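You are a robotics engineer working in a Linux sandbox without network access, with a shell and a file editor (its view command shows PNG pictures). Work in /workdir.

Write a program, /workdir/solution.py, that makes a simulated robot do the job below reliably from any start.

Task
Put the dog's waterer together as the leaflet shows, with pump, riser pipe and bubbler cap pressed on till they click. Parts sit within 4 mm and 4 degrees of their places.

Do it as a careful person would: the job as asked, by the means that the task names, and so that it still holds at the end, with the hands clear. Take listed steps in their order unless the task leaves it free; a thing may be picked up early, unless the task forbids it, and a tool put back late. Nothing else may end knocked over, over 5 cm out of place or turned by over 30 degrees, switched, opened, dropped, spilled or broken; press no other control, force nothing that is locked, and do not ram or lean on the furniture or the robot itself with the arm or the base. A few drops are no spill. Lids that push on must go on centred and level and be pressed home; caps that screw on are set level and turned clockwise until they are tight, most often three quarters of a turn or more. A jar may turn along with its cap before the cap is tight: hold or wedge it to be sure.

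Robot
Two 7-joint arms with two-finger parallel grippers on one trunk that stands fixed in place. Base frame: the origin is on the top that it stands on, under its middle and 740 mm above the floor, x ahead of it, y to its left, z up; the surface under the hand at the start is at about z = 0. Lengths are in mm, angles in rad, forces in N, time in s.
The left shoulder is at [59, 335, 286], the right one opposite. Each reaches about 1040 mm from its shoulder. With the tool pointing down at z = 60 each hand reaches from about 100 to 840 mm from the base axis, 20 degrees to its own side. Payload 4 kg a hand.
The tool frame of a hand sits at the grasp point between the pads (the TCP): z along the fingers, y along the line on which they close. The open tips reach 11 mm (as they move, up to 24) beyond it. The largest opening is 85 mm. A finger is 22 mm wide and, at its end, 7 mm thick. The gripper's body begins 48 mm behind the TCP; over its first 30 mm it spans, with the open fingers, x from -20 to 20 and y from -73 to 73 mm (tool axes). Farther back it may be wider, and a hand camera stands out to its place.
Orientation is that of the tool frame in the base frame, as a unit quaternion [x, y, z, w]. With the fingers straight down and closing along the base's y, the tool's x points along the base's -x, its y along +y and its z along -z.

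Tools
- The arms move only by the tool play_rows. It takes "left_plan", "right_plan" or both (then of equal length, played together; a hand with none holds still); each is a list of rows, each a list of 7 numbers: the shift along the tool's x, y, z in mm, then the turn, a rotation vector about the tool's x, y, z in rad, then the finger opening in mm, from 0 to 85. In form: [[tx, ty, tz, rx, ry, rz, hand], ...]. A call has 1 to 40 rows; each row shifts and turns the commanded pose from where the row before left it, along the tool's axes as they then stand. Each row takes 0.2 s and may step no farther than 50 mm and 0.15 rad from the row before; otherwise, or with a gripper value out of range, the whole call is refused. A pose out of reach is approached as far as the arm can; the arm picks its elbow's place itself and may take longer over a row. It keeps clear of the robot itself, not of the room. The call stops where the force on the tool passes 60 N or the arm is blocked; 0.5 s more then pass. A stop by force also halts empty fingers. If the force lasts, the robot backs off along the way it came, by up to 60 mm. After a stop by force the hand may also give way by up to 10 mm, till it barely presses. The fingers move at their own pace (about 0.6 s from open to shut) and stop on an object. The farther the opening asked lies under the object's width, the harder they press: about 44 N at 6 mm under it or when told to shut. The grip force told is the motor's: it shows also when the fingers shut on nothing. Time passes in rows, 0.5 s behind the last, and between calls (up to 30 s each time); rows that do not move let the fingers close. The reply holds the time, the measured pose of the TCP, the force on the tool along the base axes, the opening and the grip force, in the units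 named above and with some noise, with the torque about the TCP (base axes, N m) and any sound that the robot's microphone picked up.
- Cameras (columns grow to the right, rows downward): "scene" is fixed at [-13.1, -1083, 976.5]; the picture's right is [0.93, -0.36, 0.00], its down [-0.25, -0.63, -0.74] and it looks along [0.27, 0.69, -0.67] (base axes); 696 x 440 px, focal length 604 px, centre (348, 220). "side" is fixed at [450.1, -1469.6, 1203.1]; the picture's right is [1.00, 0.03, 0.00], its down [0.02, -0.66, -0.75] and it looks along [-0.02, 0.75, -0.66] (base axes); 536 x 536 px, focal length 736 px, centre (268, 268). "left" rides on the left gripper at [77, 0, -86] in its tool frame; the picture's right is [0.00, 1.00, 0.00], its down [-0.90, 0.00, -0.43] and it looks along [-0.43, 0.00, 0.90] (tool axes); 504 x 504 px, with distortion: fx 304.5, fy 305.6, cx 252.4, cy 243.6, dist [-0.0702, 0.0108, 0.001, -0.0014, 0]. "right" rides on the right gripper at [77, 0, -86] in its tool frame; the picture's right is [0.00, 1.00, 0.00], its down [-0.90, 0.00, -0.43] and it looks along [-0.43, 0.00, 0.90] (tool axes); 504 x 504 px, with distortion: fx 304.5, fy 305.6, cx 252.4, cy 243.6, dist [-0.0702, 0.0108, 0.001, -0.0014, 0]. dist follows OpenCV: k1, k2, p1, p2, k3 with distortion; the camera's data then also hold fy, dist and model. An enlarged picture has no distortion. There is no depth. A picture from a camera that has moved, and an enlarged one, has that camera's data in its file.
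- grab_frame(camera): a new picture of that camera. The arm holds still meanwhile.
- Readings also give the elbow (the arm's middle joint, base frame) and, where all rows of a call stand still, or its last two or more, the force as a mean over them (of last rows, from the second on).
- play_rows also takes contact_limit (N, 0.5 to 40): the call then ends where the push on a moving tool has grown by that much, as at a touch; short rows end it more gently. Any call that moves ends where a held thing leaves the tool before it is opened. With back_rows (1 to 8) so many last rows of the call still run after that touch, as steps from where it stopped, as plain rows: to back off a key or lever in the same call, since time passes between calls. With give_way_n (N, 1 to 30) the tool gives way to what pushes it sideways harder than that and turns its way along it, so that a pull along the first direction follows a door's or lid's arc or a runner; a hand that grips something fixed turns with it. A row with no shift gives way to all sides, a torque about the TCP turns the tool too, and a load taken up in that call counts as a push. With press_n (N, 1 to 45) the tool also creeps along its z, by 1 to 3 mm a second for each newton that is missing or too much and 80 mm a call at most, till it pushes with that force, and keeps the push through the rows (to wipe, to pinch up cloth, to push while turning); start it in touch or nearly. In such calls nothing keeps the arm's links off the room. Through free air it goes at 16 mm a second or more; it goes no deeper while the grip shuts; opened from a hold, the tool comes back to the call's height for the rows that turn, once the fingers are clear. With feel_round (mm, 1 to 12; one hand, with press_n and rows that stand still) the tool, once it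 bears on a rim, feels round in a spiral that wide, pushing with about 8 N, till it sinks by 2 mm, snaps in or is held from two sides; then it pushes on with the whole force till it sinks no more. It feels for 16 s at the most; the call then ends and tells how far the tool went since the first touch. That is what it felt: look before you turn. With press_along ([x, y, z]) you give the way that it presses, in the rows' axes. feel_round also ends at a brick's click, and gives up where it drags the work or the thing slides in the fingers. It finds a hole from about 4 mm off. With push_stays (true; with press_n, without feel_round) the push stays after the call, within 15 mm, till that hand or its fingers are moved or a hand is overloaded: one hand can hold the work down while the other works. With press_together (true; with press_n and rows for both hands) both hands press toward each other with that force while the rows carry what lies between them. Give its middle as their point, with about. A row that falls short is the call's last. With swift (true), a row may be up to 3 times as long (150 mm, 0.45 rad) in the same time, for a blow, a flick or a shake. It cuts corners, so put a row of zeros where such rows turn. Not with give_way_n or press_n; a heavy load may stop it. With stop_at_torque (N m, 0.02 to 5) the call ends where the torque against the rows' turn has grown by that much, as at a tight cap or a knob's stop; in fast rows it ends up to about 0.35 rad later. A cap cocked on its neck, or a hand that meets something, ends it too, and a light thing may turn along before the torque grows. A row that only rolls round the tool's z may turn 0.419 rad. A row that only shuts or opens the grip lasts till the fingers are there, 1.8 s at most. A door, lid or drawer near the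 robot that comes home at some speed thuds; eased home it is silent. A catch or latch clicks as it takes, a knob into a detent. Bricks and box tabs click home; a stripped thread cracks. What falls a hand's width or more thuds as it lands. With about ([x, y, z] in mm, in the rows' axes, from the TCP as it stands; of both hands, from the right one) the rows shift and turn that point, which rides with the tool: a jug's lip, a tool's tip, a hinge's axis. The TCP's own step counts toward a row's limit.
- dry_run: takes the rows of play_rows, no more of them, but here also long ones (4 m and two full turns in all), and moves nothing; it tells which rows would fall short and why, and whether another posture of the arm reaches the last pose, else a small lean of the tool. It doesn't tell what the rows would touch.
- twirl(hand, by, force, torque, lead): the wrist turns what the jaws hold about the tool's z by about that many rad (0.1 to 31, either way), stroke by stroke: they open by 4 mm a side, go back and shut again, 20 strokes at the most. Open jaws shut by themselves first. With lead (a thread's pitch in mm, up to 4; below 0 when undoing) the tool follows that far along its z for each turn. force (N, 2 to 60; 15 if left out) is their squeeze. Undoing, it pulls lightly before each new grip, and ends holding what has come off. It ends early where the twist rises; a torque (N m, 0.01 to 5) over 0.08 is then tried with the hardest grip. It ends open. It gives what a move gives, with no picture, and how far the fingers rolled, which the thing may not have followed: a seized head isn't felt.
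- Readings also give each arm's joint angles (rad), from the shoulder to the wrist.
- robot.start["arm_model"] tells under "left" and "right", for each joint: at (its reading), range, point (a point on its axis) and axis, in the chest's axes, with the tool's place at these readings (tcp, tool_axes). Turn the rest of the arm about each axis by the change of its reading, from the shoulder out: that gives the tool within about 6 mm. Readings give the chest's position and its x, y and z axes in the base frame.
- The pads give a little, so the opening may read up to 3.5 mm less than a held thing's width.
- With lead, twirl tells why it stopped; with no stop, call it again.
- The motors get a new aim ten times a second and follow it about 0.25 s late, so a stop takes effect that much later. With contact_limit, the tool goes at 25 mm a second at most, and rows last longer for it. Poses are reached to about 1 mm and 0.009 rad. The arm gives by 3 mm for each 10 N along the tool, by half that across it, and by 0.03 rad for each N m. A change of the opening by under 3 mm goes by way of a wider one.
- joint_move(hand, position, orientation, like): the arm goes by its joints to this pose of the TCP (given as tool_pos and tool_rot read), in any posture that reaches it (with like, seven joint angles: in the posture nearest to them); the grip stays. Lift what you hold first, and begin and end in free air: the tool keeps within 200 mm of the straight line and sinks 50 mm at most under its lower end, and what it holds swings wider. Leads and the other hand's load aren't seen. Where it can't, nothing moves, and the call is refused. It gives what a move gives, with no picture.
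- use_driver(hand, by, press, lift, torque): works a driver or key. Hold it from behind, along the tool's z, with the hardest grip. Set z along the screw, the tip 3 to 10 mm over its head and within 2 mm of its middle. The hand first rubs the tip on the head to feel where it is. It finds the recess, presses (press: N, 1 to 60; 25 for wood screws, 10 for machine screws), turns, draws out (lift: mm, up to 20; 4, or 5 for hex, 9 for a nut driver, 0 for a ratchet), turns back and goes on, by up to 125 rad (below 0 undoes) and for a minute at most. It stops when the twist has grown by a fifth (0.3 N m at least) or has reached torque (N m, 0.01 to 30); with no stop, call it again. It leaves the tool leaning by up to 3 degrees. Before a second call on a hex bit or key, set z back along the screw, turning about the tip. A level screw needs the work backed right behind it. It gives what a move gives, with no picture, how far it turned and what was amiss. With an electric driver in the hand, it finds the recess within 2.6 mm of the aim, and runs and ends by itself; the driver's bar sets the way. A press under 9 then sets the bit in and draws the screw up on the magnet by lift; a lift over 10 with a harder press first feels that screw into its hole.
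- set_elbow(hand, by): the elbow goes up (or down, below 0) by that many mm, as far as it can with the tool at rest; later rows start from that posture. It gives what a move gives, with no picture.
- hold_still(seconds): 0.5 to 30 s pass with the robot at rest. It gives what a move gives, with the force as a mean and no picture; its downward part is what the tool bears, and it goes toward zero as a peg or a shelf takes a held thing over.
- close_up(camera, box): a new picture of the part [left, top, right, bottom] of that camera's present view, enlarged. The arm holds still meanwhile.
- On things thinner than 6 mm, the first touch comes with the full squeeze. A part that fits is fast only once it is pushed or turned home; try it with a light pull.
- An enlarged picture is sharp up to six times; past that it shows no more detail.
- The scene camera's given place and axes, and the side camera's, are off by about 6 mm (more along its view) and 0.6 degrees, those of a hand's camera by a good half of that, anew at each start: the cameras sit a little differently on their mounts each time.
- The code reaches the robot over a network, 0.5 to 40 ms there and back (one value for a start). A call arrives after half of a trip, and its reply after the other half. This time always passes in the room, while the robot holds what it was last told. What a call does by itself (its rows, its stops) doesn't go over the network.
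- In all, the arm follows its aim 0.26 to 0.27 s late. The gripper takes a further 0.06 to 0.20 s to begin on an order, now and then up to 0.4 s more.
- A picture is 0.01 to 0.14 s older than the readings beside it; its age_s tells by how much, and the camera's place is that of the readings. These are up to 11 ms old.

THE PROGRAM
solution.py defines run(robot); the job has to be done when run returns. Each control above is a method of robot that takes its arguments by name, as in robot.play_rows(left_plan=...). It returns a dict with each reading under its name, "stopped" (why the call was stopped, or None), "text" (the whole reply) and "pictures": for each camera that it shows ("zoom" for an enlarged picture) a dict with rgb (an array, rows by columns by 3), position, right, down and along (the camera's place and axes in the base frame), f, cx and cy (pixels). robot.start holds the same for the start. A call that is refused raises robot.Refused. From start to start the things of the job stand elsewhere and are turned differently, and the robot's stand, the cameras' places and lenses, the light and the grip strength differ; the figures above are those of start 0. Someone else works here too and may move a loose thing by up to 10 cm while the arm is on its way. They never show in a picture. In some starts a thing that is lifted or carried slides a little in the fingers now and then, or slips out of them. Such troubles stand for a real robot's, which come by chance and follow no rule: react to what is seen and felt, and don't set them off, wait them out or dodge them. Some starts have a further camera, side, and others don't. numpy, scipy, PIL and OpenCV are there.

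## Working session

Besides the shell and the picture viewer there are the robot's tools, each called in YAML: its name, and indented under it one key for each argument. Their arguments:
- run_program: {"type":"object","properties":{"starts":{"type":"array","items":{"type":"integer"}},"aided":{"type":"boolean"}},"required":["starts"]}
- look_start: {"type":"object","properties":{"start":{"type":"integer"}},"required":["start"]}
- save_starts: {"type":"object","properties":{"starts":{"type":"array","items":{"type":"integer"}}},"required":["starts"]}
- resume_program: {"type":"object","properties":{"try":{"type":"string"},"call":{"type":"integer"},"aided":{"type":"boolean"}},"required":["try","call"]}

Start 0 reads:
time_s: 0.0
left_tool_pos: [432.4, 156.3, 288.2]
left_tool_rot: [0.0, 1.0, 0.0, 0.0]
left_wrist_force: [-0.6, -0.5, 0.5]
left_moment: [0.0, 0.02, 0.01]
left_opening: 85.3
left_grip_force: 0.0
left_joint angles: [-0.103, 0.356, -0.747, 1.588, 0.25, 1.295, 2.461]
left_elbow: [201.8, 350.9, 683.7]
right_tool_pos: [410.7, -206.7, 349.2]
right_tool_rot: [0.0, 1.0, 0.0, 0.0]
right_wrist_force: [0.0, 0.2, -0.6]
right_moment: [-0.04, 0.01, 0.02]
right_opening: 85.2
right_grip_force: 0.1
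right_joint angles: [-0.569, 0.367, -1.271, 1.539, 0.351, 1.492, 2.431]
right_elbow: [177.6, -414.6, 682.3]
chest position: [0.1, -0.2, 285.8]
chest axes: [[1.0, 0.0004, 0.0], [-0.0004, 1.0, 0.0], [0.0, 0.0, 1.0]]
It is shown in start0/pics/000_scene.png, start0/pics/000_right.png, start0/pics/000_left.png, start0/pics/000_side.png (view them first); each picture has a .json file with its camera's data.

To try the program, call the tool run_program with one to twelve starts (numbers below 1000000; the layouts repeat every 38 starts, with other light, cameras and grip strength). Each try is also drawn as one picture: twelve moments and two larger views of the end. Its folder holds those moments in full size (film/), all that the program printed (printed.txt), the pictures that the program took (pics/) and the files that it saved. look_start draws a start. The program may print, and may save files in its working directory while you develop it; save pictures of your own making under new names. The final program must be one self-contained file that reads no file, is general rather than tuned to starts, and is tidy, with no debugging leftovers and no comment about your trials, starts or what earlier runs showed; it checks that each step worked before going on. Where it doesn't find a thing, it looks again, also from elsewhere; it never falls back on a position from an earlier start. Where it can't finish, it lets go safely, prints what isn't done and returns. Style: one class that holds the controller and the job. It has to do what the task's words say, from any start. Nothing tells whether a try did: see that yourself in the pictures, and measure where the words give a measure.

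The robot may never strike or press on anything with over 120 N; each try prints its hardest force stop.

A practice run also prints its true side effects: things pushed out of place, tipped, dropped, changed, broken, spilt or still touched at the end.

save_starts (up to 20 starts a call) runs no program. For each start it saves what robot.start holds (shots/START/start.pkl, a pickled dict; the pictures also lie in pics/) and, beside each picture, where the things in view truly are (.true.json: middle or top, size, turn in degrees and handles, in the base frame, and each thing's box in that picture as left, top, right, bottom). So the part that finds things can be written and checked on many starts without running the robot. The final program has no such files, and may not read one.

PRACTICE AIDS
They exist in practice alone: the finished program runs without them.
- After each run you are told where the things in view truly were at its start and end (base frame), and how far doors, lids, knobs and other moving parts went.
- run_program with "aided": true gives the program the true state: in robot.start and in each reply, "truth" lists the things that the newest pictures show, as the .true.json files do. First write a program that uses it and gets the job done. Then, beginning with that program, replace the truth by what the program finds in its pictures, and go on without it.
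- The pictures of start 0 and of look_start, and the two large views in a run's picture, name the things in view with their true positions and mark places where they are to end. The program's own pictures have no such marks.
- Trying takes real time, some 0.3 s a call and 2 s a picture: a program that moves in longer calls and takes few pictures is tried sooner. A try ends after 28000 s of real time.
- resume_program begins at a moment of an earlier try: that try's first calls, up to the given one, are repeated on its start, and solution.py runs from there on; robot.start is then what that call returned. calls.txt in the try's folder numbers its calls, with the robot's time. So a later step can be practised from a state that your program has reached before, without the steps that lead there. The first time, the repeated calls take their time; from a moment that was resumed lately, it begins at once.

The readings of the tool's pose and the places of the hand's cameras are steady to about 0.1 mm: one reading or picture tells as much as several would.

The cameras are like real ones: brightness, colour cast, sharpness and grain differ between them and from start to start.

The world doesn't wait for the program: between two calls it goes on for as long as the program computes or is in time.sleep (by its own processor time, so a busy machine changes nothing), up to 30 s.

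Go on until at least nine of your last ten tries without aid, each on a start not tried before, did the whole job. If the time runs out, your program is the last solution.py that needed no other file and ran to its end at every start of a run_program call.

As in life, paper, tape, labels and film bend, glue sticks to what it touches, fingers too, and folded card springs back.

```bash
cd /workdir && ls -laR . | head -50 && cat start0/pics/*.json | head -150; nproc; python3 -c "import cv2, scipy, numpy; print(cv2.__version__, scipy.__version__, numpy.__version__)"
```

```text
.:
total 16
drwxr-xr-x  4 agent agent 4096 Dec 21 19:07 .
drwxr-xr-x 22 root  root  4096 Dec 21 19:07 ..
drwxr-xr-x  2 agent agent 4096 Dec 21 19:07 pics
drwxr-xr-x  3 agent agent 4096 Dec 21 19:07 start0

./pics:
total 8
drwxr-xr-x 2 agent agent 4096 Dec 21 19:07 .
drwxr-xr-x 4 agent agent 4096 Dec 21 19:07 ..

./start0:
total 12
drwxr-xr-x 3 agent agent 4096 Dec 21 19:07 .
drwxr-xr-x 4 agent agent 4096 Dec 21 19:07 ..
drwxr-xr-x 2 agent agent 4096 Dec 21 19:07 pics

./start0/pics:
total 1448
drwxr-xr-x 2 agent agent   4096 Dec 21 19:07 .
drwxr-xr-x 3 agent agent   4096 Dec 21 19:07 ..
-rw-r--r-- 1 agent agent    270 Jan  1  1970 000_left.json
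-rw-r--r-- 1 agent agent 319247 Jan  1  1970 000_left.png
-rw-r--r-- 1 agent agent    272 Jan  1  1970 000_right.json
-rw-r--r-- 1 agent agent 336284 Jan  1  1970 000_right.png
-rw-r--r-- 1 agent agent    196 Jan  1  1970 000_scene.json
-rw-r--r-- 1 agent agent 424949 Jan  1  1970 000_scene.png
-rw-r--r-- 1 agent agent    195 Jan  1  1970 000_side.json
-rw-r--r-- 1 agent agent 371736 Jan  1  1970 000_side.png
{"position": [356.1, 157.3, 375.1], "right": [-0.002, 1.0, -0.0003], "down": [0.9027, 0.0019, 0.4303], "along": [0.4303, 0.0006, -0.9027], "f": 304.5, "cx": 252.4, "cy": 243.6, "fy": 305.6, "dist": [-0.0702, 0.0108, 0.001, -0.0014, 0], "model": "radial", "age_s": 0.076}{"position": [333.8, -206.5, 435.7], "right": [-0.0019, 1.0, -0.0002], "down": [0.9024, 0.0018, 0.4309], "along": [0.4309, 0.0007, -0.9024], "f": 304.5, "cx": 252.4, "cy": 243.6, "fy": 305.6, "dist": [-0.0702, 0.0108, 0.001, -0.0014, 0], "model": "radial", "age_s": 0.087}{"position": [-13.1, -1083.0, 976.5], "right": [0.9311, -0.3649, 0.0], "down": [-0.2452, -0.6256, -0.7406], "along": [0.2702, 0.6895, -0.672], "f": 604.4, "cx": 348.0, "cy": 220.0, "age_s": 0.082}{"position": [450.1, -1469.6, 1203.1], "right": [0.9996, 0.0293, 0.0], "down": [0.0194, -0.6601, -0.751], "along": [-0.022, 0.7506, -0.6603], "f": 736.3, "cx": 268.0, "cy": 268.0, "age_s": 0.084}2
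4.12.0 1.16.1 2.3.5
```

View /workdir/start0/pics/000_scene.png

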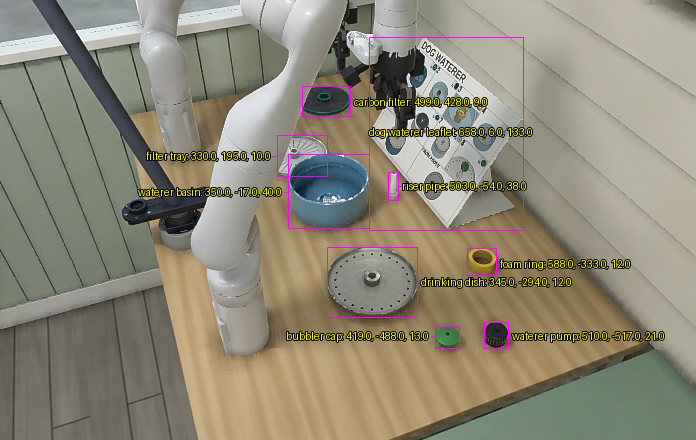

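View /workdir/start0/pics/000_right.png

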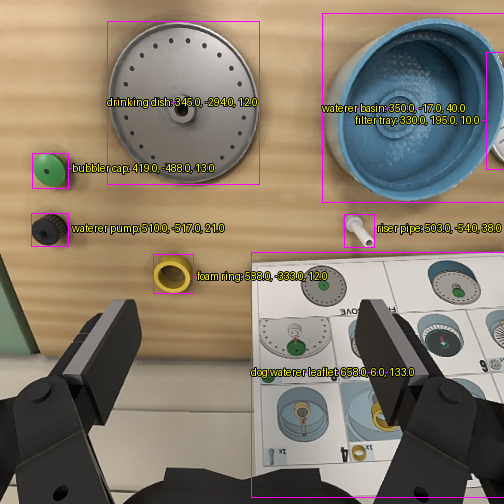

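View /workdir/start0/pics/000_left.png

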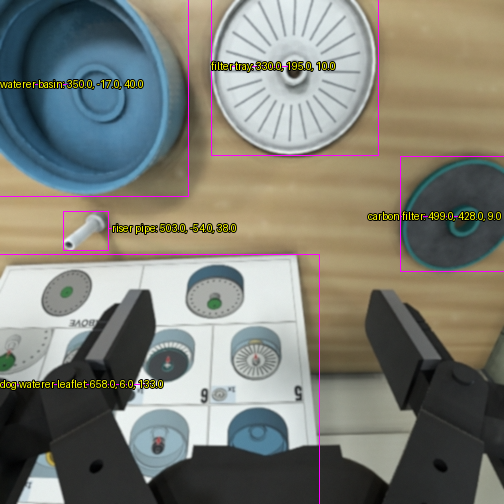

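View /workdir/start0/pics/000_side.png

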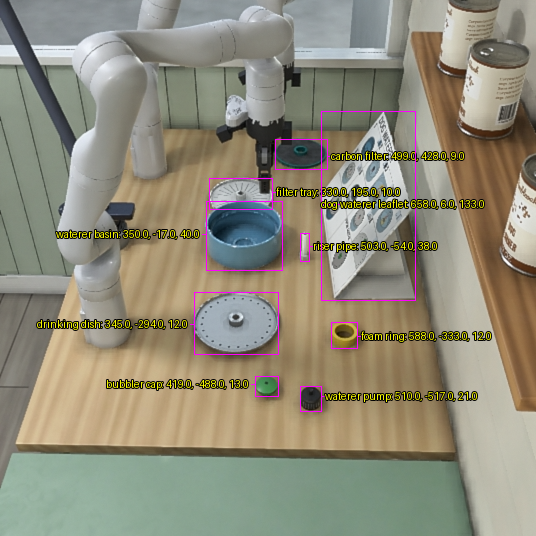

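save_starts:
  starts: [0,1,2,3,4,5,6,7,8,9,10,11,12,13,14,15,16,17,18,19]

```text
shots/0: start.pkl, pics/000_scene.true.json, pics/000_right.true.json, pics/000_left.true.json, pics/000_side.true.json
shots/1: start.pkl, pics/000_scene.true.json, pics/000_right.true.json, pics/000_left.true.json, pics/000_side.true.json
shots/2: start.pkl, pics/000_scene.true.json, pics/000_right.true.json, pics/000_left.true.json, pics/000_side.true.json
shots/3: start.pkl, pics/000_scene.true.json, pics/000_right.true.json, pics/000_left.true.json, pics/000_side.true.json
shots/4: start.pkl, pics/000_scene.true.json, pics/000_right.true.json, pics/000_left.true.json, pics/000_side.true.json
shots/5: start.pkl, pics/000_scene.true.json, pics/000_right.true.json, pics/000_left.true.json, pics/000_side.true.json
shots/6: start.pkl, pics/000_scene.true.json, pics/000_right.true.json, pics/000_left.true.json, pics/000_side.true.json
shots/7: start.pkl, pics/000_scene.true.json, pics/000_right.true.json, pics/000_left.true.json, pics/000_side.true.json
shots/8: start.pkl, pics/000_scene.true.json, pics/000_right.true.json, pics/000_left.true.json, pics/000_side.true.json
shots/9: start.pkl, pics/000_scene.true.json, pics/000_right.true.json, pics/000_left.true.json, pics/000_side.true.json
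shots/10: start.pkl, pics/000_scene.true.json, pics/000_right.true.json, pics/000_left.true.json, pics/000_side.true.json
shots/11: start.pkl, pics/000_scene.true.json, pics/000_right.true.json, pics/000_left.true.json, pics/000_side.true.json
shots/12: start.pkl, pics/000_scene.true.json, pics/000_right.true.json, pics/000_left.true.json, pics/000_side.true.json
shots/13: start.pkl, pics/000_scene.true.json, pics/000_right.true.json, pics/000_left.true.json, pics/000_side.true.json
shots/14: start.pkl, pics/000_scene.true.json, pics/000_right.true.json, pics/000_left.true.json, pics/000_side.true.json
shots/15: start.pkl, pics/000_scene.true.json, pics/000_right.true.json, pics/000_left.true.json, pics/000_side.true.json
shots/16: start.pkl, pics/000_scene.true.json, pics/000_right.true.json, pics/000_left.true.json, pics/000_side.true.json
shots/17: start.pkl, pics/000_scene.true.json, pics/000_right.true.json, pics/000_left.true.json, pics/000_side.true.json
shots/18: start.pkl, pics/000_scene.true.json, pics/000_right.true.json, pics/000_left.true.json, pics/000_side.true.json
shots/19: start.pkl, pics/000_scene.true.json, pics/000_right.true.json, pics/000_left.true.json, pics/000_side.true.json
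```

look_start:
  start: 1

```text
time_s: 0.0
left_tool_pos: [455.4, -61.7, 367.2]
left_tool_rot: [0.0, 1.0, 0.0, 0.0]
left_wrist_force: [0.2, 0.5, 0.0]
left_moment: [0.0, 0.01, -0.03]
left_opening: 85.0
left_grip_force: 0.0
left_joint angles: [0.831, 0.623, 0.133, 0.791, -0.079, 1.731, 2.405]
left_elbow: [231.0, 148.9, 625.2]
right_tool_pos: [501.9, -519.8, 313.8]
right_tool_rot: [0.0, 1.0, 0.0, 0.001]
right_wrist_force: [0.0, 0.9, 1.2]
right_moment: [-0.01, -0.01, -0.01]
right_opening: 85.1
right_grip_force: 0.1
right_joint angles: [0.07, 0.478, 0.792, 1.328, -0.337, 1.468, -2.443]
right_elbow: [257.2, -323.2, 658.5]
chest position: [0.1, 0.1, 285.7]
chest axes: [[1.0, 0.0, 0.0], [0.0, 1.0, 0.0], [0.0, 0.0, 1.0]]
pictures: runs/002_start1/pics/000_scene.png, runs/002_start1/pics/000_right.png, runs/002_start1/pics/000_left.png, runs/002_start1/pics/000_side.png
```

save_starts:
  starts: [20,21,22,23,24,25,26,27,28,29,30,31,32,33,34,35,36,37]

```text
shots/20: start.pkl, pics/000_scene.true.json, pics/000_right.true.json, pics/000_left.true.json, pics/000_side.true.json
shots/21: start.pkl, pics/000_scene.true.json, pics/000_right.true.json, pics/000_left.true.json, pics/000_side.true.json
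shots/22: start.pkl, pics/000_scene.true.json, pics/000_right.true.json, pics/000_left.true.json, pics/000_side.true.json
shots/23: start.pkl, pics/000_scene.true.json, pics/000_right.true.json, pics/000_left.true.json, pics/000_side.true.json
shots/24: start.pkl, pics/000_scene.true.json, pics/000_right.true.json, pics/000_left.true.json, pics/000_side.true.json
shots/25: start.pkl, pics/000_scene.true.json, pics/000_right.true.json, pics/000_left.true.json, pics/000_side.true.json
shots/26: start.pkl, pics/000_scene.true.json, pics/000_right.true.json, pics/000_left.true.json, pics/000_side.true.json
shots/27: start.pkl, pics/000_scene.true.json, pics/000_right.true.json, pics/000_left.true.json, pics/000_side.true.json
shots/28: start.pkl, pics/000_scene.true.json, pics/000_right.true.json, pics/000_left.true.json, pics/000_side.true.json
shots/29: start.pkl, pics/000_scene.true.json, pics/000_right.true.json, pics/000_left.true.json, pics/000_side.true.json
shots/30: start.pkl, pics/000_scene.true.json, pics/000_right.true.json, pics/000_left.true.json, pics/000_side.true.json
shots/31: start.pkl, pics/000_scene.true.json, pics/000_right.true.json, pics/000_left.true.json, pics/000_side.true.json
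shots/32: start.pkl, pics/000_scene.true.json, pics/000_right.true.json, pics/000_left.true.json, pics/000_side.true.json
shots/33: start.pkl, pics/000_scene.true.json, pics/000_right.true.json, pics/000_left.true.json, pics/000_side.true.json
shots/34: start.pkl, pics/000_scene.true.json, pics/000_right.true.json, pics/000_left.true.json, pics/000_side.true.json
shots/35: start.pkl, pics/000_scene.true.json, pics/000_right.true.json, pics/000_left.true.json, pics/000_side.true.json
shots/36: start.pkl, pics/000_scene.true.json, pics/000_right.true.json, pics/000_left.true.json, pics/000_side.true.json
shots/37: start.pkl, pics/000_scene.true.json, pics/000_right.true.json, pics/000_left.true.json, pics/000_side.true.json
```

```bash
cd /workdir && cat shots/0/pics/000_scene.true.json; echo; python3 -c "
import pickle
s=pickle.load(open('shots/0/start.pkl','rb'))
for k,v in s.items():
    if k=='pictures':
        for c,p in v.items(): print(c,{a:(b if a!='rgb' else b.shape) for a,b in p.items()})
    else: print(k,repr(v))
"
```

```text
{"time_s": 0.0, "things": [{"name": "waterer basin", "centre": [350.0, -17.0, 40.0], "size": [191.0, 191.0, 80.0], "yaw": 98.0, "tilt": 0, "foot_top_z": [0.0, 80.0], "box": [288, 154, 369, 228]}, {"name": "foam ring", "centre": [588.0, -333.0, 12.0], "size": [58.0, 58.0, 24.0], "yaw": 70.0, "tilt": 0, "foot_top_z": [0.0, 24.0], "box": [467, 248, 496, 275]}, {"name": "filter tray", "centre": [330.0, 195.0, 10.0], "size": [174.0, 174.0, 20.0], "yaw": -90.0, "tilt": 0, "foot_top_z": [0.0, 20.0], "box": [277, 135, 327, 176]}, {"name": "carbon filter", "centre": [499.0, 428.0, 9.0], "size": [156.0, 156.0, 18.0], "yaw": 132.0, "tilt": 0, "foot_top_z": [0.0, 18.0], "box": [302, 86, 350, 116]}, {"name": "drinking dish", "centre": [345.0, -294.0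, 12.0], "size": [192.0, 192.0, 24.0], "yaw": -53.0, "tilt": 0, "foot_top_z": [0.0, 24.0], "box": [327, 247, 417, 317]}, {"name": "waterer pump", "centre": [510.0, -517.0, 21.0], "size": [42.0, 42.0, 42.0], "yaw": 77.0, "tilt": 0, "foot_top_z": [0.0, 42.0], "box": [484, 322, 508, 348]}, {"name": "riser pipe", "centre": [503.0, -54.0, 38.0], "size": [24.0, 24.0, 76.0], "yaw": -17.0, "tilt": 0, "foot_top_z": [0.0, 76.0], "box": [388, 172, 398, 200]}, {"name": "bubbler cap", "centre": [419.0, -488.0, 13.0], "size": [46.0, 46.0, 26.0], "yaw": 169.0, "tilt": 0, "foot_top_z": [0.0, 26.0], "box": [435, 326, 459, 348]}, {"name": "dog waterer leaflet", "centre": [658.0, 6.0, 133.0], "size": [420.0, 193.0, 265.0], "yaw": -87.0, "tilt": 0, "foot_top_z": [0.0, 265.0], "box": [369, 37, 523, 230]}]}
stopped None
text 'time_s: 0.0\nleft_tool_pos: [432.4, 156.3, 288.2]\nleft_tool_rot: [0.0, 1.0, 0.0, 0.0]\nleft_wrist_force: [-0.6, -0.5, 0.5]\nleft_moment: [0.0, 0.02, 0.01]\nleft_opening: 85.3\nleft_grip_force: 0.0\nleft_joint angles: [-0.103, 0.356, -0.747, 1.588, 0.25, 1.295, 2.461]\nleft_elbow: [201.8, 350.9, 683.7]\nright_tool_pos: [410.7, -206.7, 349.2]\nright_tool_rot: [0.0, 1.0, 0.0, 0.0]\nright_wrist_force: [0.0, 0.2, -0.6]\nright_moment: [-0.04, 0.01, 0.02]\nright_opening: 85.2\nright_grip_force: 0.1\nright_joint angles: [-0.569, 0.367, -1.271, 1.539, 0.351, 1.492, 2.431]\nright_elbow: [177.6, -414.6, 682.3]\nchest position: [0.1, -0.2, 285.8]\nchest axes: [[1.0, 0.0004, 0.0], [-0.0004, 1.0, 0.0], [0.0, 0.0, 1.0]]'
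time_s 0.0
left_tool_pos [432.4, 156.3, 288.2]
left_tool_rot [0.0, 1.0, 0.0, 0.0]
left_wrist_force [-0.6, -0.5, 0.5]
left_moment [0.0, 0.02, 0.01]
left_opening 85.3
left_grip_force 0.0
left_joint angles [-0.103, 0.356, -0.747, 1.588, 0.25, 1.295, 2.461]
left_elbow [201.8, 350.9, 683.7]
right_tool_pos [410.7, -206.7, 349.2]
right_tool_rot [0.0, 1.0, 0.0, 0.0]
right_wrist_force [0.0, 0.2, -0.6]
right_moment [-0.04, 0.01, 0.02]
right_opening 85.2
right_grip_force 0.1
right_joint angles [-0.569, 0.367, -1.271, 1.539, 0.351, 1.492, 2.431]
right_elbow [177.6, -414.6, 682.3]
chest position [0.1, -0.2, 285.8]
chest axes [[1.0, 0.0004, 0.0], [-0.0004, 1.0, 0.0], [0.0, 0.0, 1.0]]
scene {'position': array([  -13.1, -1083. ,   976.5]), 'right': array([ 0.9311, -0.3649,  0.    ]), 'down': array([-0.2452, -0.6256, -0.7406]), 'along': array([ 0.2702,  0.6895, -0.672 ]), 'f': 604.4, 'cx': 348.0, 'cy': 220.0, 'age_s': 0.082, 'rgb': (440, 696, 3)}
right {'position': array([ 333.8, -206.5,  435.7]), 'right': array([-1.9e-03,  1.0e+00, -2.0e-04]), 'down': array([0.9024, 0.0018, 0.4309]), 'along': array([ 4.309e-01,  7.000e-04, -9.024e-01]), 'f': 304.5, 'cx': 252.4, 'cy': 243.6, 'fy': 305.6, 'dist': array([-0.0702,  0.0108,  0.001 , -0.0014,  0.    ]), 'model': 'radial', 'age_s': 0.087, 'rgb': (504, 504, 3)}
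left {'position': array([356.1, 157.3, 375.1]), 'right': array([-2.e-03,  1.e+00, -3.e-04]), 'down': array([0.9027, 0.0019, 0.4303]), 'along': array([ 4.303e-01,  6.000e-04, -9.027e-01]), 'f': 304.5, 'cx': 252.4, 'cy': 243.6, 'fy': 305.6, 'dist': array([-0.0702,  0.0108,  0.001 , -0.0014,  0.    ]), 'model': 'radial', 'age_s': 0.076, 'rgb': (504, 504, 3)}
side {'position': array([  450.1, -1469.6,  1203.1]), 'right': array([0.9996, 0.0293, 0.    ]), 'down': array([ 0.0194, -0.6601, -0.751 ]), 'along': array([-0.022 ,  0.7506, -0.6603]), 'f': 736.3, 'cx': 268.0, 'cy': 268.0, 'age_s': 0.084, 'rgb': (536, 536, 3)}
arm_model {'left': {'at': [-0.10332, 0.35622, -0.74718, 1.58808, 0.24888, 1.29538, 2.46057], 'range': [[-3.05433, 3.05433], [-2.19911, 2.19911], [-3.05433, 3.05433], [0.03491, 2.53073], [-3.05433, 3.05433], [-2.04204, 2.04204], [-3.05433, 3.05433]], 'point': [[60.0, 330.0, -128.3], [59.4, 335.3, 0.0], [131.8, 349.3, 197.2], [201.2, 351.8, 395.9], [353.5, 220.5, 340.7], [432.6, 156.2, 311.9], [432.5, 156.0, 144.4]], 'axis': [[0.0, 0.0, -1.0], [-0.1031, 0.9947, 0.0], [0.3469, 0.036, 0.9372], [0.5579, 0.7953, -0.2371], [0.7478, -0.6056, -0.272], [0.6293, 0.7771, -0.0001], [0.0, -0.0001, -1.0]], 'slides': [False, False, False, False, False, False, False], 'tcp': [432.5, 156.0, 2.4], 'tool_axes': [[-1.0, -0.0004, 0.0], [-0.0004, 1.0, -0.0001], [0.0, -0.0001, -1.0]]}, 'right': {'at': [-0.56845, 0.36669, -1.27147, 1.54008, 0.35081, 1.49295, 2.43072], 'range': [[-3.05433, 3.05433], [-2.19911, 2.19911], [-3.05433, 3.05433], [0.03491, 2.53073], [-3.05433, 3.05433], [-2.04204, 2.04204], [-3.05433, 3.05433]], 'point': [[60.0, -330.0, -128.3], [57.1, -334.5, 0.0], [117.2, -380.5, 196.4], [177.0, -416.5, 395.0], [330.7, -276.2, 381.1], [410.6, -207.1, 373.0], [410.6, -206.9, 205.5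]], 'axis': [[0.0, 0.0, 1.0], [0.5384, 0.8427, 0.0], [-0.3021, 0.193, -0.9335], [-0.593, 0.7287, 0.3426], [-0.7553, -0.6508, 0.077], [-0.6527, 0.7576, -0.0002], [-0.0007, -0.0004, 1.0]], 'slides': [False, False, False, False, False, False, False], 'tcp': [410.7, -206.9, 63.5], 'tool_axes': [[-1.0, -0.0004, -0.0007], [-0.0004, 1.0, 0.0004], [0.0007, 0.0004, -1.0]]}}
```

```bash
cd /workdir && cat > summ.py <<'E'
import pickle, json, glob, numpy as np, cv2
for s in range(38):
    st=pickle.load(open(f'shots/{s}/start.pkl','rb'))
    T={}
    for f in glob.glob(f'shots/{s}/pics/*.true.json'):
        for t in json.load(open(f))['things']: T[t['name']]=t
    print(s, list(st['pictures']), 'L',st['left_tool_pos'],'R',st['right_tool_pos'], st['chest position'], st['arm_model']['left']['point'][1])
    for n,t in T.items(): print('    ',n,t['centre'],t['size'],t['yaw'],t['tilt'],t['foot_top_z'], {k:v for k,v in t.items() if k not in ('name','centre','size','yaw','tilt','foot_top_z','box')} or '')
E
python3 summ.py > summ.txt; head -130 summ.txt
```

```text
0 ['scene', 'right', 'left', 'side'] L [432.4, 156.3, 288.2] R [410.7, -206.7, 349.2] [0.1, -0.2, 285.8] [59.4, 335.3, 0.0]
     waterer basin [350.0, -17.0, 40.0] [191.0, 191.0, 80.0] 98.0 0 [0.0, 80.0] 
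     foam ring [588.0, -333.0, 12.0] [58.0, 58.0, 24.0] 70.0 0 [0.0, 24.0] 
     filter tray [330.0, 195.0, 10.0] [174.0, 174.0, 20.0] -90.0 0 [0.0, 20.0] 
     carbon filter [499.0, 428.0, 9.0] [156.0, 156.0, 18.0] 132.0 0 [0.0, 18.0] 
     drinking dish [345.0, -294.0, 12.0] [192.0, 192.0, 24.0] -53.0 0 [0.0, 24.0] 
     waterer pump [510.0, -517.0, 21.0] [42.0, 42.0, 42.0] 77.0 0 [0.0, 42.0] 
     riser pipe [503.0, -54.0, 38.0] [24.0, 24.0, 76.0] -17.0 0 [0.0, 76.0] 
     bubbler cap [419.0, -488.0, 13.0] [46.0, 46.0, 26.0] 169.0 0 [0.0, 26.0] 
     dog waterer leaflet [658.0, 6.0, 133.0] [420.0, 193.0, 265.0] -87.0 0 [0.0, 265.0] 
1 ['scene', 'right', 'left', 'side'] L [455.4, -61.7, 367.2] R [501.9, -519.8, 313.8] [0.1, 0.1, 285.7] [64.0, 333.6, 0.0]
     waterer basin [257.0, -70.0, 40.0] [191.0, 191.0, 80.0] -95.0 0 [0.0, 80.0] 
     foam ring [539.0, -463.0, 12.0] [58.0, 58.0, 24.0] -12.0 0 [0.0, 24.0] 
     filter tray [192.0, 154.0, 10.0] [174.0, 174.0, 20.0] -7.0 0 [0.0, 20.0] 
     carbon filter [473.0, 390.0, 9.0] [156.0, 156.0, 18.0] 135.0 0 [0.0, 18.0] 
     drinking dish [253.0, -341.0, 12.0] [192.0, 192.0, 24.0] 61.0 0 [0.0, 24.0] 
     waterer pump [494.0, -254.0, 21.0] [42.0, 42.0, 42.0] -29.0 0 [0.0, 42.0] 
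     riser pipe [422.0, -413.0, 38.0] [24.0, 24.0, 76.0] 152.0 0 [0.0, 76.0] 
     bubbler cap [527.0, -336.0, 13.0] [46.0, 46.0, 26.0] -126.0 0 [0.0, 26.0] 
     dog waterer leaflet [578.0, 42.0, 133.0] [420.0, 193.0, 265.0] -90.0 0 [0.0, 265.0] 
2 ['scene', 'right', 'left', 'side'] L [437.5, 141.6, 259.7] R [474.8, -264.6, 334.3] [0.1, 0.2, 285.8] [60.0, 335.4, 0.0]
     waterer basin [407.0, -63.0, 40.0] [191.0, 191.0, 80.0] 4.0 0 [0.0, 80.0] 
     foam ring [614.0, -310.0, 12.0] [58.0, 58.0, 24.0] 118.0 0 [0.0, 24.0] 
     filter tray [251.0, 223.0, 10.0] [174.0, 174.0, 20.0] -96.0 0 [0.0, 20.0] 
     carbon filter [526.0, 435.0, 9.0] [156.0, 156.0, 18.0] 108.0 0 [0.0, 18.0] 
     drinking dish [334.0, -298.0, 12.0] [192.0, 192.0, 24.0] -1.0 0 [0.0, 24.0] 
     waterer pump [172.0, -407.0, 21.0] [42.0, 42.0, 42.0] -135.0 0 [0.0, 42.0] 
     riser pipe [233.0, -72.0, 38.0] [24.0, 24.0, 76.0] -143.0 0 [0.0, 76.0] 
     bubbler cap [412.0, -455.0, 13.0] [46.0, 46.0, 26.0] 96.0 0 [0.0, 26.0] 
     dog waterer leaflet [654.0, 27.0, 133.0] [420.0, 193.0, 265.0] -84.0 0 [0.0, 265.0] 
3 ['scene', 'right', 'left', 'side'] L [452.5, 81.0, 330.5] R [457.4, -294.2, 259.9] [0.1, 0.0, 285.7] [61.8, 335.1, 0.0]
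     waterer basin [337.0, -21.0, 40.0] [191.0, 191.0, 80.0] -90.0 0 [0.0, 80.0] 
     foam ring [430.0, -469.0, 12.0] [58.0, 58.0, 24.0] 18.0 0 [0.0, 24.0] 
     filter tray [260.0, 194.0, 10.0] [174.0, 174.0, 20.0] -99.0 0 [0.0, 20.0] 
     carbon filter [529.0, 415.0, 9.0] [156.0, 156.0, 18.0] 157.0 0 [0.0, 18.0] 
     drinking dish [280.0, -268.0, 12.0] [192.0, 192.0, 24.0] -132.0 0 [0.0, 24.0] 
     waterer pump [573.0, -301.0, 21.0] [42.0, 42.0, 42.0] -119.0 0 [0.0, 42.0] 
     riser pipe [485.0, -239.0, 38.0] [24.0, 24.0, 76.0] -111.0 0 [0.0, 76.0] 
     bubbler cap [193.0, -457.0, 13.0] [46.0, 46.0, 26.0] -65.0 0 [0.0, 26.0] 
     dog waterer leaflet [608.0, 34.0, 133.0] [420.0, 193.0, 265.0] -78.0 0 [0.0, 265.0] 
4 ['scene', 'right', 'left', 'side'] L [448.5, 101.0, 281.8] R [448.5, -367.2, 292.3] [-0.0, 0.0, 285.8] [61.0, 335.3, 0.0]
     waterer basin [369.0, -28.0, 40.0] [191.0, 191.0, 80.0] -5.0 0 [0.0, 80.0] 
     foam ring [699.0, -317.0, 12.0] [58.0, 58.0, 24.0] -6.0 0 [0.0, 24.0] 
     filter tray [329.0, 180.0, 10.0] [174.0, 174.0, 20.0] -90.0 0 [0.0, 20.0] 
     carbon filter [301.0, 433.0, 9.0] [156.0, 156.0, 18.0] 6.0 0 [0.0, 18.0] 
     drinking dish [257.0, -271.0, 12.0] [192.0, 192.0, 24.0] -70.0 0 [0.0, 24.0] 
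     waterer pump [531.0, -531.0, 21.0] [42.0, 42.0, 42.0] 155.0 0 [0.0, 42.0] 
     riser pipe [495.0, -241.0, 38.0] [24.0, 24.0, 76.0] 46.0 0 [0.0, 76.0] 
     bubbler cap [454.0, -468.0, 13.0] [46.0, 46.0, 26.0] -134.0 0 [0.0, 26.0] 
     dog waterer leaflet [621.0, 58.0, 133.0] [420.0, 193.0, 265.0] -90.0 0 [0.0, 265.0] 
5 ['scene', 'right', 'left', 'side'] L [458.2, 39.4, 368.1] R [455.7, -296.1, 330.9] [-0.1, -0.1, 285.7] [62.8, 334.6, 0.0]
     waterer basin [381.0, -123.0, 40.0] [191.0, 191.0, 80.0] 88.0 0 [0.0, 80.0] 
     foam ring [348.0, -638.0, 12.0] [58.0, 58.0, 24.0] 43.0 0 [0.0, 24.0] 
     filter tray [221.0, 159.0, 10.0] [174.0, 174.0, 20.0] 58.0 0 [0.0, 20.0] 
     carbon filter [493.0, 312.0, 9.0] [156.0, 156.0, 18.0] 172.0 0 [0.0, 18.0] 
     drinking dish [303.0, -378.0, 12.0] [192.0, 192.0, 24.0] -83.0 0 [0.0, 24.0] 
     waterer pump [499.0, -500.0, 21.0] [42.0, 42.0, 42.0] 128.0 0 [0.0, 42.0] 
     riser pipe [422.0, 61.0, 38.0] [24.0, 24.0, 76.0] 76.0 0 [0.0, 76.0] 
     bubbler cap [452.0, -267.0, 13.0] [46.0, 46.0, 26.0] -5.0 0 [0.0, 26.0] 
     dog waterer leaflet [644.0, -40.0, 133.0] [420.0, 193.0, 265.0] -82.0 0 [0.0, 265.0] 
6 ['scene', 'right', 'left', 'side'] L [395.6, 234.1, 358.1] R [359.4, -110.8, 365.7] [0.0, 0.0, 285.8] [57.9, 335.0, 0.0]
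     waterer basin [368.0, 31.0, 40.0] [191.0, 191.0, 80.0] -96.0 0 [0.0, 80.0] 
     foam ring [549.0, -369.0, 12.0] [58.0, 58.0, 24.0] 11.0 0 [0.0, 24.0] 
     filter tray [331.0, 249.0, 10.0] [174.0, 174.0, 20.0] -95.0 0 [0.0, 20.0] 
     carbon filter [490.0, 486.0, 9.0] [156.0, 156.0, 18.0] 115.0 0 [0.0, 18.0] 
     drinking dish [261.0, -207.0, 12.0] [192.0, 192.0, 24.0] -92.0 0 [0.0, 24.0] 
     waterer pump [264.0, -380.0, 21.0] [42.0, 42.0, 42.0] 26.0 0 [0.0, 42.0] 
     riser pipe [509.0, 192.0, 38.0] [24.0, 24.0, 76.0] 2.0 0 [0.0, 76.0] 
     bubbler cap [375.0, -404.0, 13.0] [46.0, 46.0, 26.0] 28.0 0 [0.0, 26.0] 
     dog waterer leaflet [662.0, 109.0, 133.0] [420.0, 193.0, 265.0] -89.0 0 [0.0, 265.0] 
7 ['scene', 'right', 'left', 'side'] L [543.2, -11.8, 289.9] R [389.8, -486.8, 329.1] [0.0, -0.1, 285.9] [62.7, 334.6, 0.0]
     waterer basin [350.0, -130.0, 40.0] [191.0, 191.0, 80.0] -90.0 0 [0.0, 80.0] 
     foam ring [414.0, -311.0, 12.0] [58.0, 58.0, 24.0] 82.0 0 [0.0, 24.0] 
     filter tray [319.0, 94.0, 10.0] [174.0, 174.0, 20.0] 0.0 0 [0.0, 20.0] 
     carbon filter [495.0, 315.0, 9.0] [156.0, 156.0, 18.0] 134.0 0 [0.0, 18.0] 
     drinking dish [239.0, -379.0, 12.0] [192.0, 192.0, 24.0] 102.0 0 [0.0, 24.0] 
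     waterer pump [165.0, -550.0, 21.0] [42.0, 42.0, 42.0] -138.0 0 [0.0, 42.0] 
     riser pipe [475.0, -404.0, 38.0] [24.0, 24.0, 76.0] 128.0 0 [0.0, 76.0] 
     bubbler cap [465.0, -549.0, 13.0] [46.0, 46.0, 26.0] 154.0 0 [0.0, 26.0] 
     dog waterer leaflet [584.0, -109.0, 133.0] [420.0, 193.0, 265.0] -84.0 0 [0.0, 265.0] 
8 ['scene', 'right', 'left', 'side'] L [428.1, 168.0, 335.1] R [491.4, -232.0, 259.0] [-0.0, -0.1, 286.0] [59.9, 335.4, 0.0]
     waterer basin [225.0, -21.0, 40.0] [191.0, 191.0, 80.0] -98.0 0 [0.0, 80.0] 
     foam ring [520.0, -506.0, 12.0] [58.0, 58.0, 24.0] -134.0 0 [0.0, 24.0] 
     filter tray [314.0, 210.0, 10.0] [174.0, 174.0, 20.0] -99.0 0 [0.0, 20.0] 
     carbon filter [343.0, 450.0, 9.0] [156.0, 156.0, 18.0] 79.0 0 [0.0, 18.0] 
     drinking dish [293.0, -281.0, 12.0] [192.0, 192.0, 24.0] -96.0 0 [0.0, 24.0] 
     waterer pump [267.0, -472.0, 21.0] [42.0, 42.0, 42.0] -3.0 0 [0.0, 42.0] 
     riser pipe [407.0, 77.0, 38.0] [24.0, 24.0, 76.0] -42.0 0 [0.0, 76.0] 
     bubbler cap [476.0, -354.0, 13.0] [46.0, 46.0, 26.0] -169.0 0 [0.0, 26.0] 
     dog waterer leaflet [617.0, 2.0, 133.0] [420.0, 193.0, 265.0] -98.0 0 [0.0, 265.0] 
9 ['scene', 'right', 'left', 'side'] L [457.4, -46.8, 368.1] R [360.0, -513.3, 367.1] [-0.1, -0.2, 285.9] [63.8, 333.8, 0.0]
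     waterer basin [257.0, -124.0, 40.0] [191.0, 191.0, 80.0] 6.0 0 [0.0, 80.0] 
     foam ring [450.0, -390.0, 12.0] [58.0, 58.0, 24.0] -76.0 0 [0.0, 24.0] 
     filter tray [202.0, 104.0, 10.0] [174.0, 174.0, 20.0] -102.0 0 [0.0, 20.0] 
     carbon filter [367.0, 324.0, 9.0] [156.0, 156.0, 18.0] 72.0 0 [0.0, 18.0] 
     drinking dish [289.0, -393.0, 12.0] [192.0, 192.0, 24.0] -84.0 0 [0.0, 24.0] 
     waterer pump [43.0, -446.0, 21.0] [42.0, 42.0, 42.0] 138.0 0 [0.0, 42.0] 
     riser pipe [265.0, -534.0, 38.0] [24.0, 24.0, 76.0] 140.0 0 [0.0, 76.0] 
     bubbler cap [197.0, -570.0, 13.0] [46.0, 46.0, 26.0] -159.0 0 [0.0, 26.0] 
     dog waterer leaflet [551.0, -49.0, 133.0] [420.0, 193.0, 265.0] -85.0 0 [0.0, 265.0] 
10 ['scene', 'right', 'left', 'side'] L [453.7, -73.9, 367.1] R [421.6, -464.4, 293.8] [-0.0, -0.0, 285.9] [63.4, 334.1, 0.0]
     waterer basin [367.0, -133.0, 40.0] [191.0, 191.0, 80.0] -111.0 0 [0.0, 80.0] 
     foam ring [428.0, -554.0, 12.0] [58.0, 58.0, 24.0] -53.0 0 [0.0, 24.0] 
     filter tray [165.0, 138.0, 10.0] [174.0, 174.0, 20.0] -14.0 0 [0.0, 20.0] 
     carbon filter [396.0, 182.0, 9.0] [156.0, 156.0, 18.0] -104.0 0 [0.0, 18.0] 
     drinking dish [264.0, -380.0, 12.0] [192.0, 192.0, 24.0] 2.0 0 [0.0, 24.0] 
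     waterer pump [525.0, -332.0, 21.0] [42.0, 42.0, 42.0] -113.0 0 [0.0, 42.0] 
     riser pipe [546.0, -578.0, 38.0] [24.0, 24.0, 76.0] 138.0 0 [0.0, 76.0] 
     bubbler cap [514.0, -468.0, 13.0] [46.0, 46.0, 26.0] -158.0 0 [0.0, 26.0] 
     dog waterer leaflet [665.0, -77.0, 133.0] [420.0, 193.0, 265.0] -89.0 0 [0.0, 265.0] 
11 ['scene', 'right', 'left', 'side'] L [453.7, -75.1, 368.2] R [378.6, -452.7, 347.3] [0.1, -0.2, 286.0] [63.9, 333.7, 0.0]
     waterer basin [216.0, -122.0, 40.0] [191.0, 191.0, 80.0] 81.0 0 [0.0, 80.0] 
     foam ring [457.0, -516.0, 12.0] [58.0, 58.0, 24.0] 50.0 0 [0.0, 24.0] 
     filter tray [256.0, 113.0, 10.0] [174.0, 174.0, 20.0] -98.0 0 [0.0, 20.0] 
     carbon filter [403.0, 361.0, 9.0] [156.0, 156.0, 18.0] 9.0 0 [0.0, 18.0] 
     drinking dish [286.0, -362.0, 12.0] [192.0, 192.0, 24.0] -100.0 0 [0.0, 24.0] 
     waterer pump [516.0, -432.0, 21.0] [42.0, 42.0, 42.0] -23.0 0 [0.0, 42.0] 
     riser pipe [372.0, -213.0, 38.0] [24.0, 24.0, 76.0] -99.0 0 [0.0, 76.0] 
     bubbler cap [226.0, -517.0, 13.0] [46.0, 46.0, 26.0] -18.0 0 [0.0, 26.0] 
     dog waterer leaflet [548.0, -99.0, 133.0] [420.0, 193.0, 265.0] -86.0 0 [0.0, 265.0] 
12 ['scene', 'right', 'left', 'side'] L [543.2, -15.0, 282.1] R [458.2, -474.8, 347.6] [-0.0, -0.0, 285.9] [62.7, 334.6, 0.0]
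     waterer basin [335.0, -133.0, 40.0] [191.0, 191.0, 80.0] -92.0 0 [0.0, 80.0] 
     foam ring [289.0, -592.0, 12.0] [58.0, 58.0, 24.0] -177.0 0 [0.0, 24.0] 
     filter tray [340.0, 102.0, 10.0] [174.0, 174.0, 20.0] -23.0 0 [0.0, 20.0] 
     carbon filter [448.0, 339.0, 9.0] [156.0, 156.0, 18.0] -114.0 0 [0.0, 18.0] 
     drinking dish [356.0, -391.0, 12.0] [192.0, 192.0, 24.0] -97.0 0 [0.0, 24.0] 
     waterer pump [523.0, -327.0, 21.0] [42.0, 42.0, 42.0] -65.0 0 [0.0, 42.0] 
     riser pipe [503.0, -113.0, 38.0] [24.0, 24.0, 76.0] -152.0 0 [0.0, 76.0] 
     bubbler cap [600.0, -425.0, 13.0] [46.0, 46.0, 26.0] -106.0 0 [0.0, 26.0] 
     dog waterer leaflet [674.0, -60.0, 133.0] [420.0, 193.0, 265.0] -90.0 0 [0.0, 265.0] 
```

```bash
cd /workdir && mkdir -p v && python3 - <<'E'
import pickle, numpy as np, cv2
ims=[]
for s in range(38):
    st=pickle.load(open(f'shots/{s}/start.pkl','rb'))
    im=st['pictures']['scene']['rgb'][:,:,::-1].copy()
    print(s, im.shape, st['pictures']['scene']['position'], st['pictures']['scene']['f'], st['pictures']['left']['rgb'].shape, st['pictures']['left']['f'])
    im=cv2.resize(im,(500,330),interpolation=cv2.INTER_AREA)
    cv2.putText(im,str(s),(5,20),0,0.7,(0,0,255),2)
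    ims.append(im)
while len(ims)%12: ims.append(np.zeros_like(ims[0]))
for k in range(len(ims)//12):
    cv2.imwrite(f'v/scenes{k}.png',np.vstack([np.hstack(ims[k*12+r*3:k*12+r*3+3]) for r in range(4)]))
E
```

```text
0 (440, 696, 3) [  -13.1 -1083.    976.5] 604.4 (504, 504, 3) 304.5
1 (440, 696, 3) [ 184.7 -861.8  795.7] 570.5 (504, 504, 3) 304.5
2 (440, 696, 3) [-118.8 -632.5  792. ] 497.1 (504, 504, 3) 304.5
3 (440, 696, 3) [ 272.3 -843.2  721.1] 514.3 (504, 504, 3) 304.5
4 (440, 696, 3) [ -465.3 -1321.5  1085.3] 604.4 (504, 504, 3) 304.5
5 (440, 696, 3) [-386.4  337.1  813.4] 596.8 (504, 504, 3) 304.5
6 (440, 696, 3) [ 566.2 -621.5  897.5] 424.0 (504, 504, 3) 304.5
7 (440, 696, 3) [ -441.7 -1284.9  1236.6] 604.4 (504, 504, 3) 304.5
8 (440, 696, 3) [-722.1 -791.1  867.2] 604.4 (504, 504, 3) 304.5
9 (440, 696, 3) [ 188.9 -806.2  870.2] 429.8 (504, 504, 3) 304.5
10 (440, 696, 3) [ -325.5 -1192.    847.4] 604.4 (504, 504, 3) 304.5
11 (440, 696, 3) [ 139.5 -778.9  913.2] 480.4 (504, 504, 3) 304.5
12 (440, 696, 3) [   7.8 -870.   722.1] 467.9 (504, 504, 3) 304.5
13 (440, 696, 3) [ -238.5 -1186.5  1383.7] 604.4 (504, 504, 3) 304.5
14 (440, 696, 3) [ 459.7 -697.8  786.3] 439.5 (504, 504, 3) 304.5
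15 (440, 696, 3) [-230.3 -584.8 1284. ] 604.4 (504, 504, 3) 304.5
16 (440, 696, 3) [-428.  -563.1  843.8] 604.4 (504, 504, 3) 304.5
17 (440, 696, 3) [ -211.5 -1052.1   888. ] 604.4 (504, 504, 3) 304.5
18 (440, 696, 3) [ -516.5 -1302.9  1277.9] 604.4 (504, 504, 3) 304.5
19 (440, 696, 3) [  -21.8 -1145.6   828.2] 604.4 (504, 504, 3) 304.5
20 (440, 696, 3) [  479.3 -1203.9  1542.1] 604.4 (504, 504, 3) 304.5
21 (440, 696, 3) [ 622.6 -910.7  881. ] 557.7 (504, 504, 3) 304.5
22 (440, 696, 3) [ 250.8 -813.9  711.4] 451.2 (504, 504, 3) 304.5
23 (440, 696, 3) [ 373.  -896.6 1153.6] 601.0 (504, 504, 3) 304.5
24 (440, 696, 3) [ -35.4 -525.5 1013.8] 487.2 (504, 504, 3) 304.5
25 (440, 696, 3) [-412.1 -739.1 1188. ] 604.4 (504, 504, 3) 304.5
26 (440, 696, 3) [ 237.7 -847.4  744.9] 443.3 (504, 504, 3) 304.5
27 (440, 696, 3) [ 474.  -909.5  694.3] 446.4 (504, 504, 3) 304.5
28 (440, 696, 3) [  53.  -917.   666.7] 456.2 (504, 504, 3) 304.5
29 (440, 696, 3) [ -247.1 -1028.5  1352.9] 604.4 (504, 504, 3) 304.5
30 (440, 696, 3) [ -26.8 -790.7 1305.9] 604.4 (504, 504, 3) 304.5
31 (440, 696, 3) [ 240.7 -750.9  808.2] 439.1 (504, 504, 3) 304.5
32 (440, 696, 3) [ 364.2 -761.1  812.6] 434.8 (504, 504, 3) 304.5
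33 (440, 696, 3) [-247.5  327.9  905.8] 448.0 (504, 504, 3) 304.5
34 (440, 696, 3) [ 111.9 -729.9  967.7] 563.7 (504, 504, 3) 304.5
35 (440, 696, 3) [ 378.2 -751.6  900.3] 539.6 (504, 504, 3) 304.5
36 (440, 696, 3) [ 671.9 -528.6  993. ] 408.7 (504, 504, 3) 304.5
37 (440, 696, 3) [ -322.1 -1408.8  1332.1] 604.4 (504, 504, 3) 304.5
```

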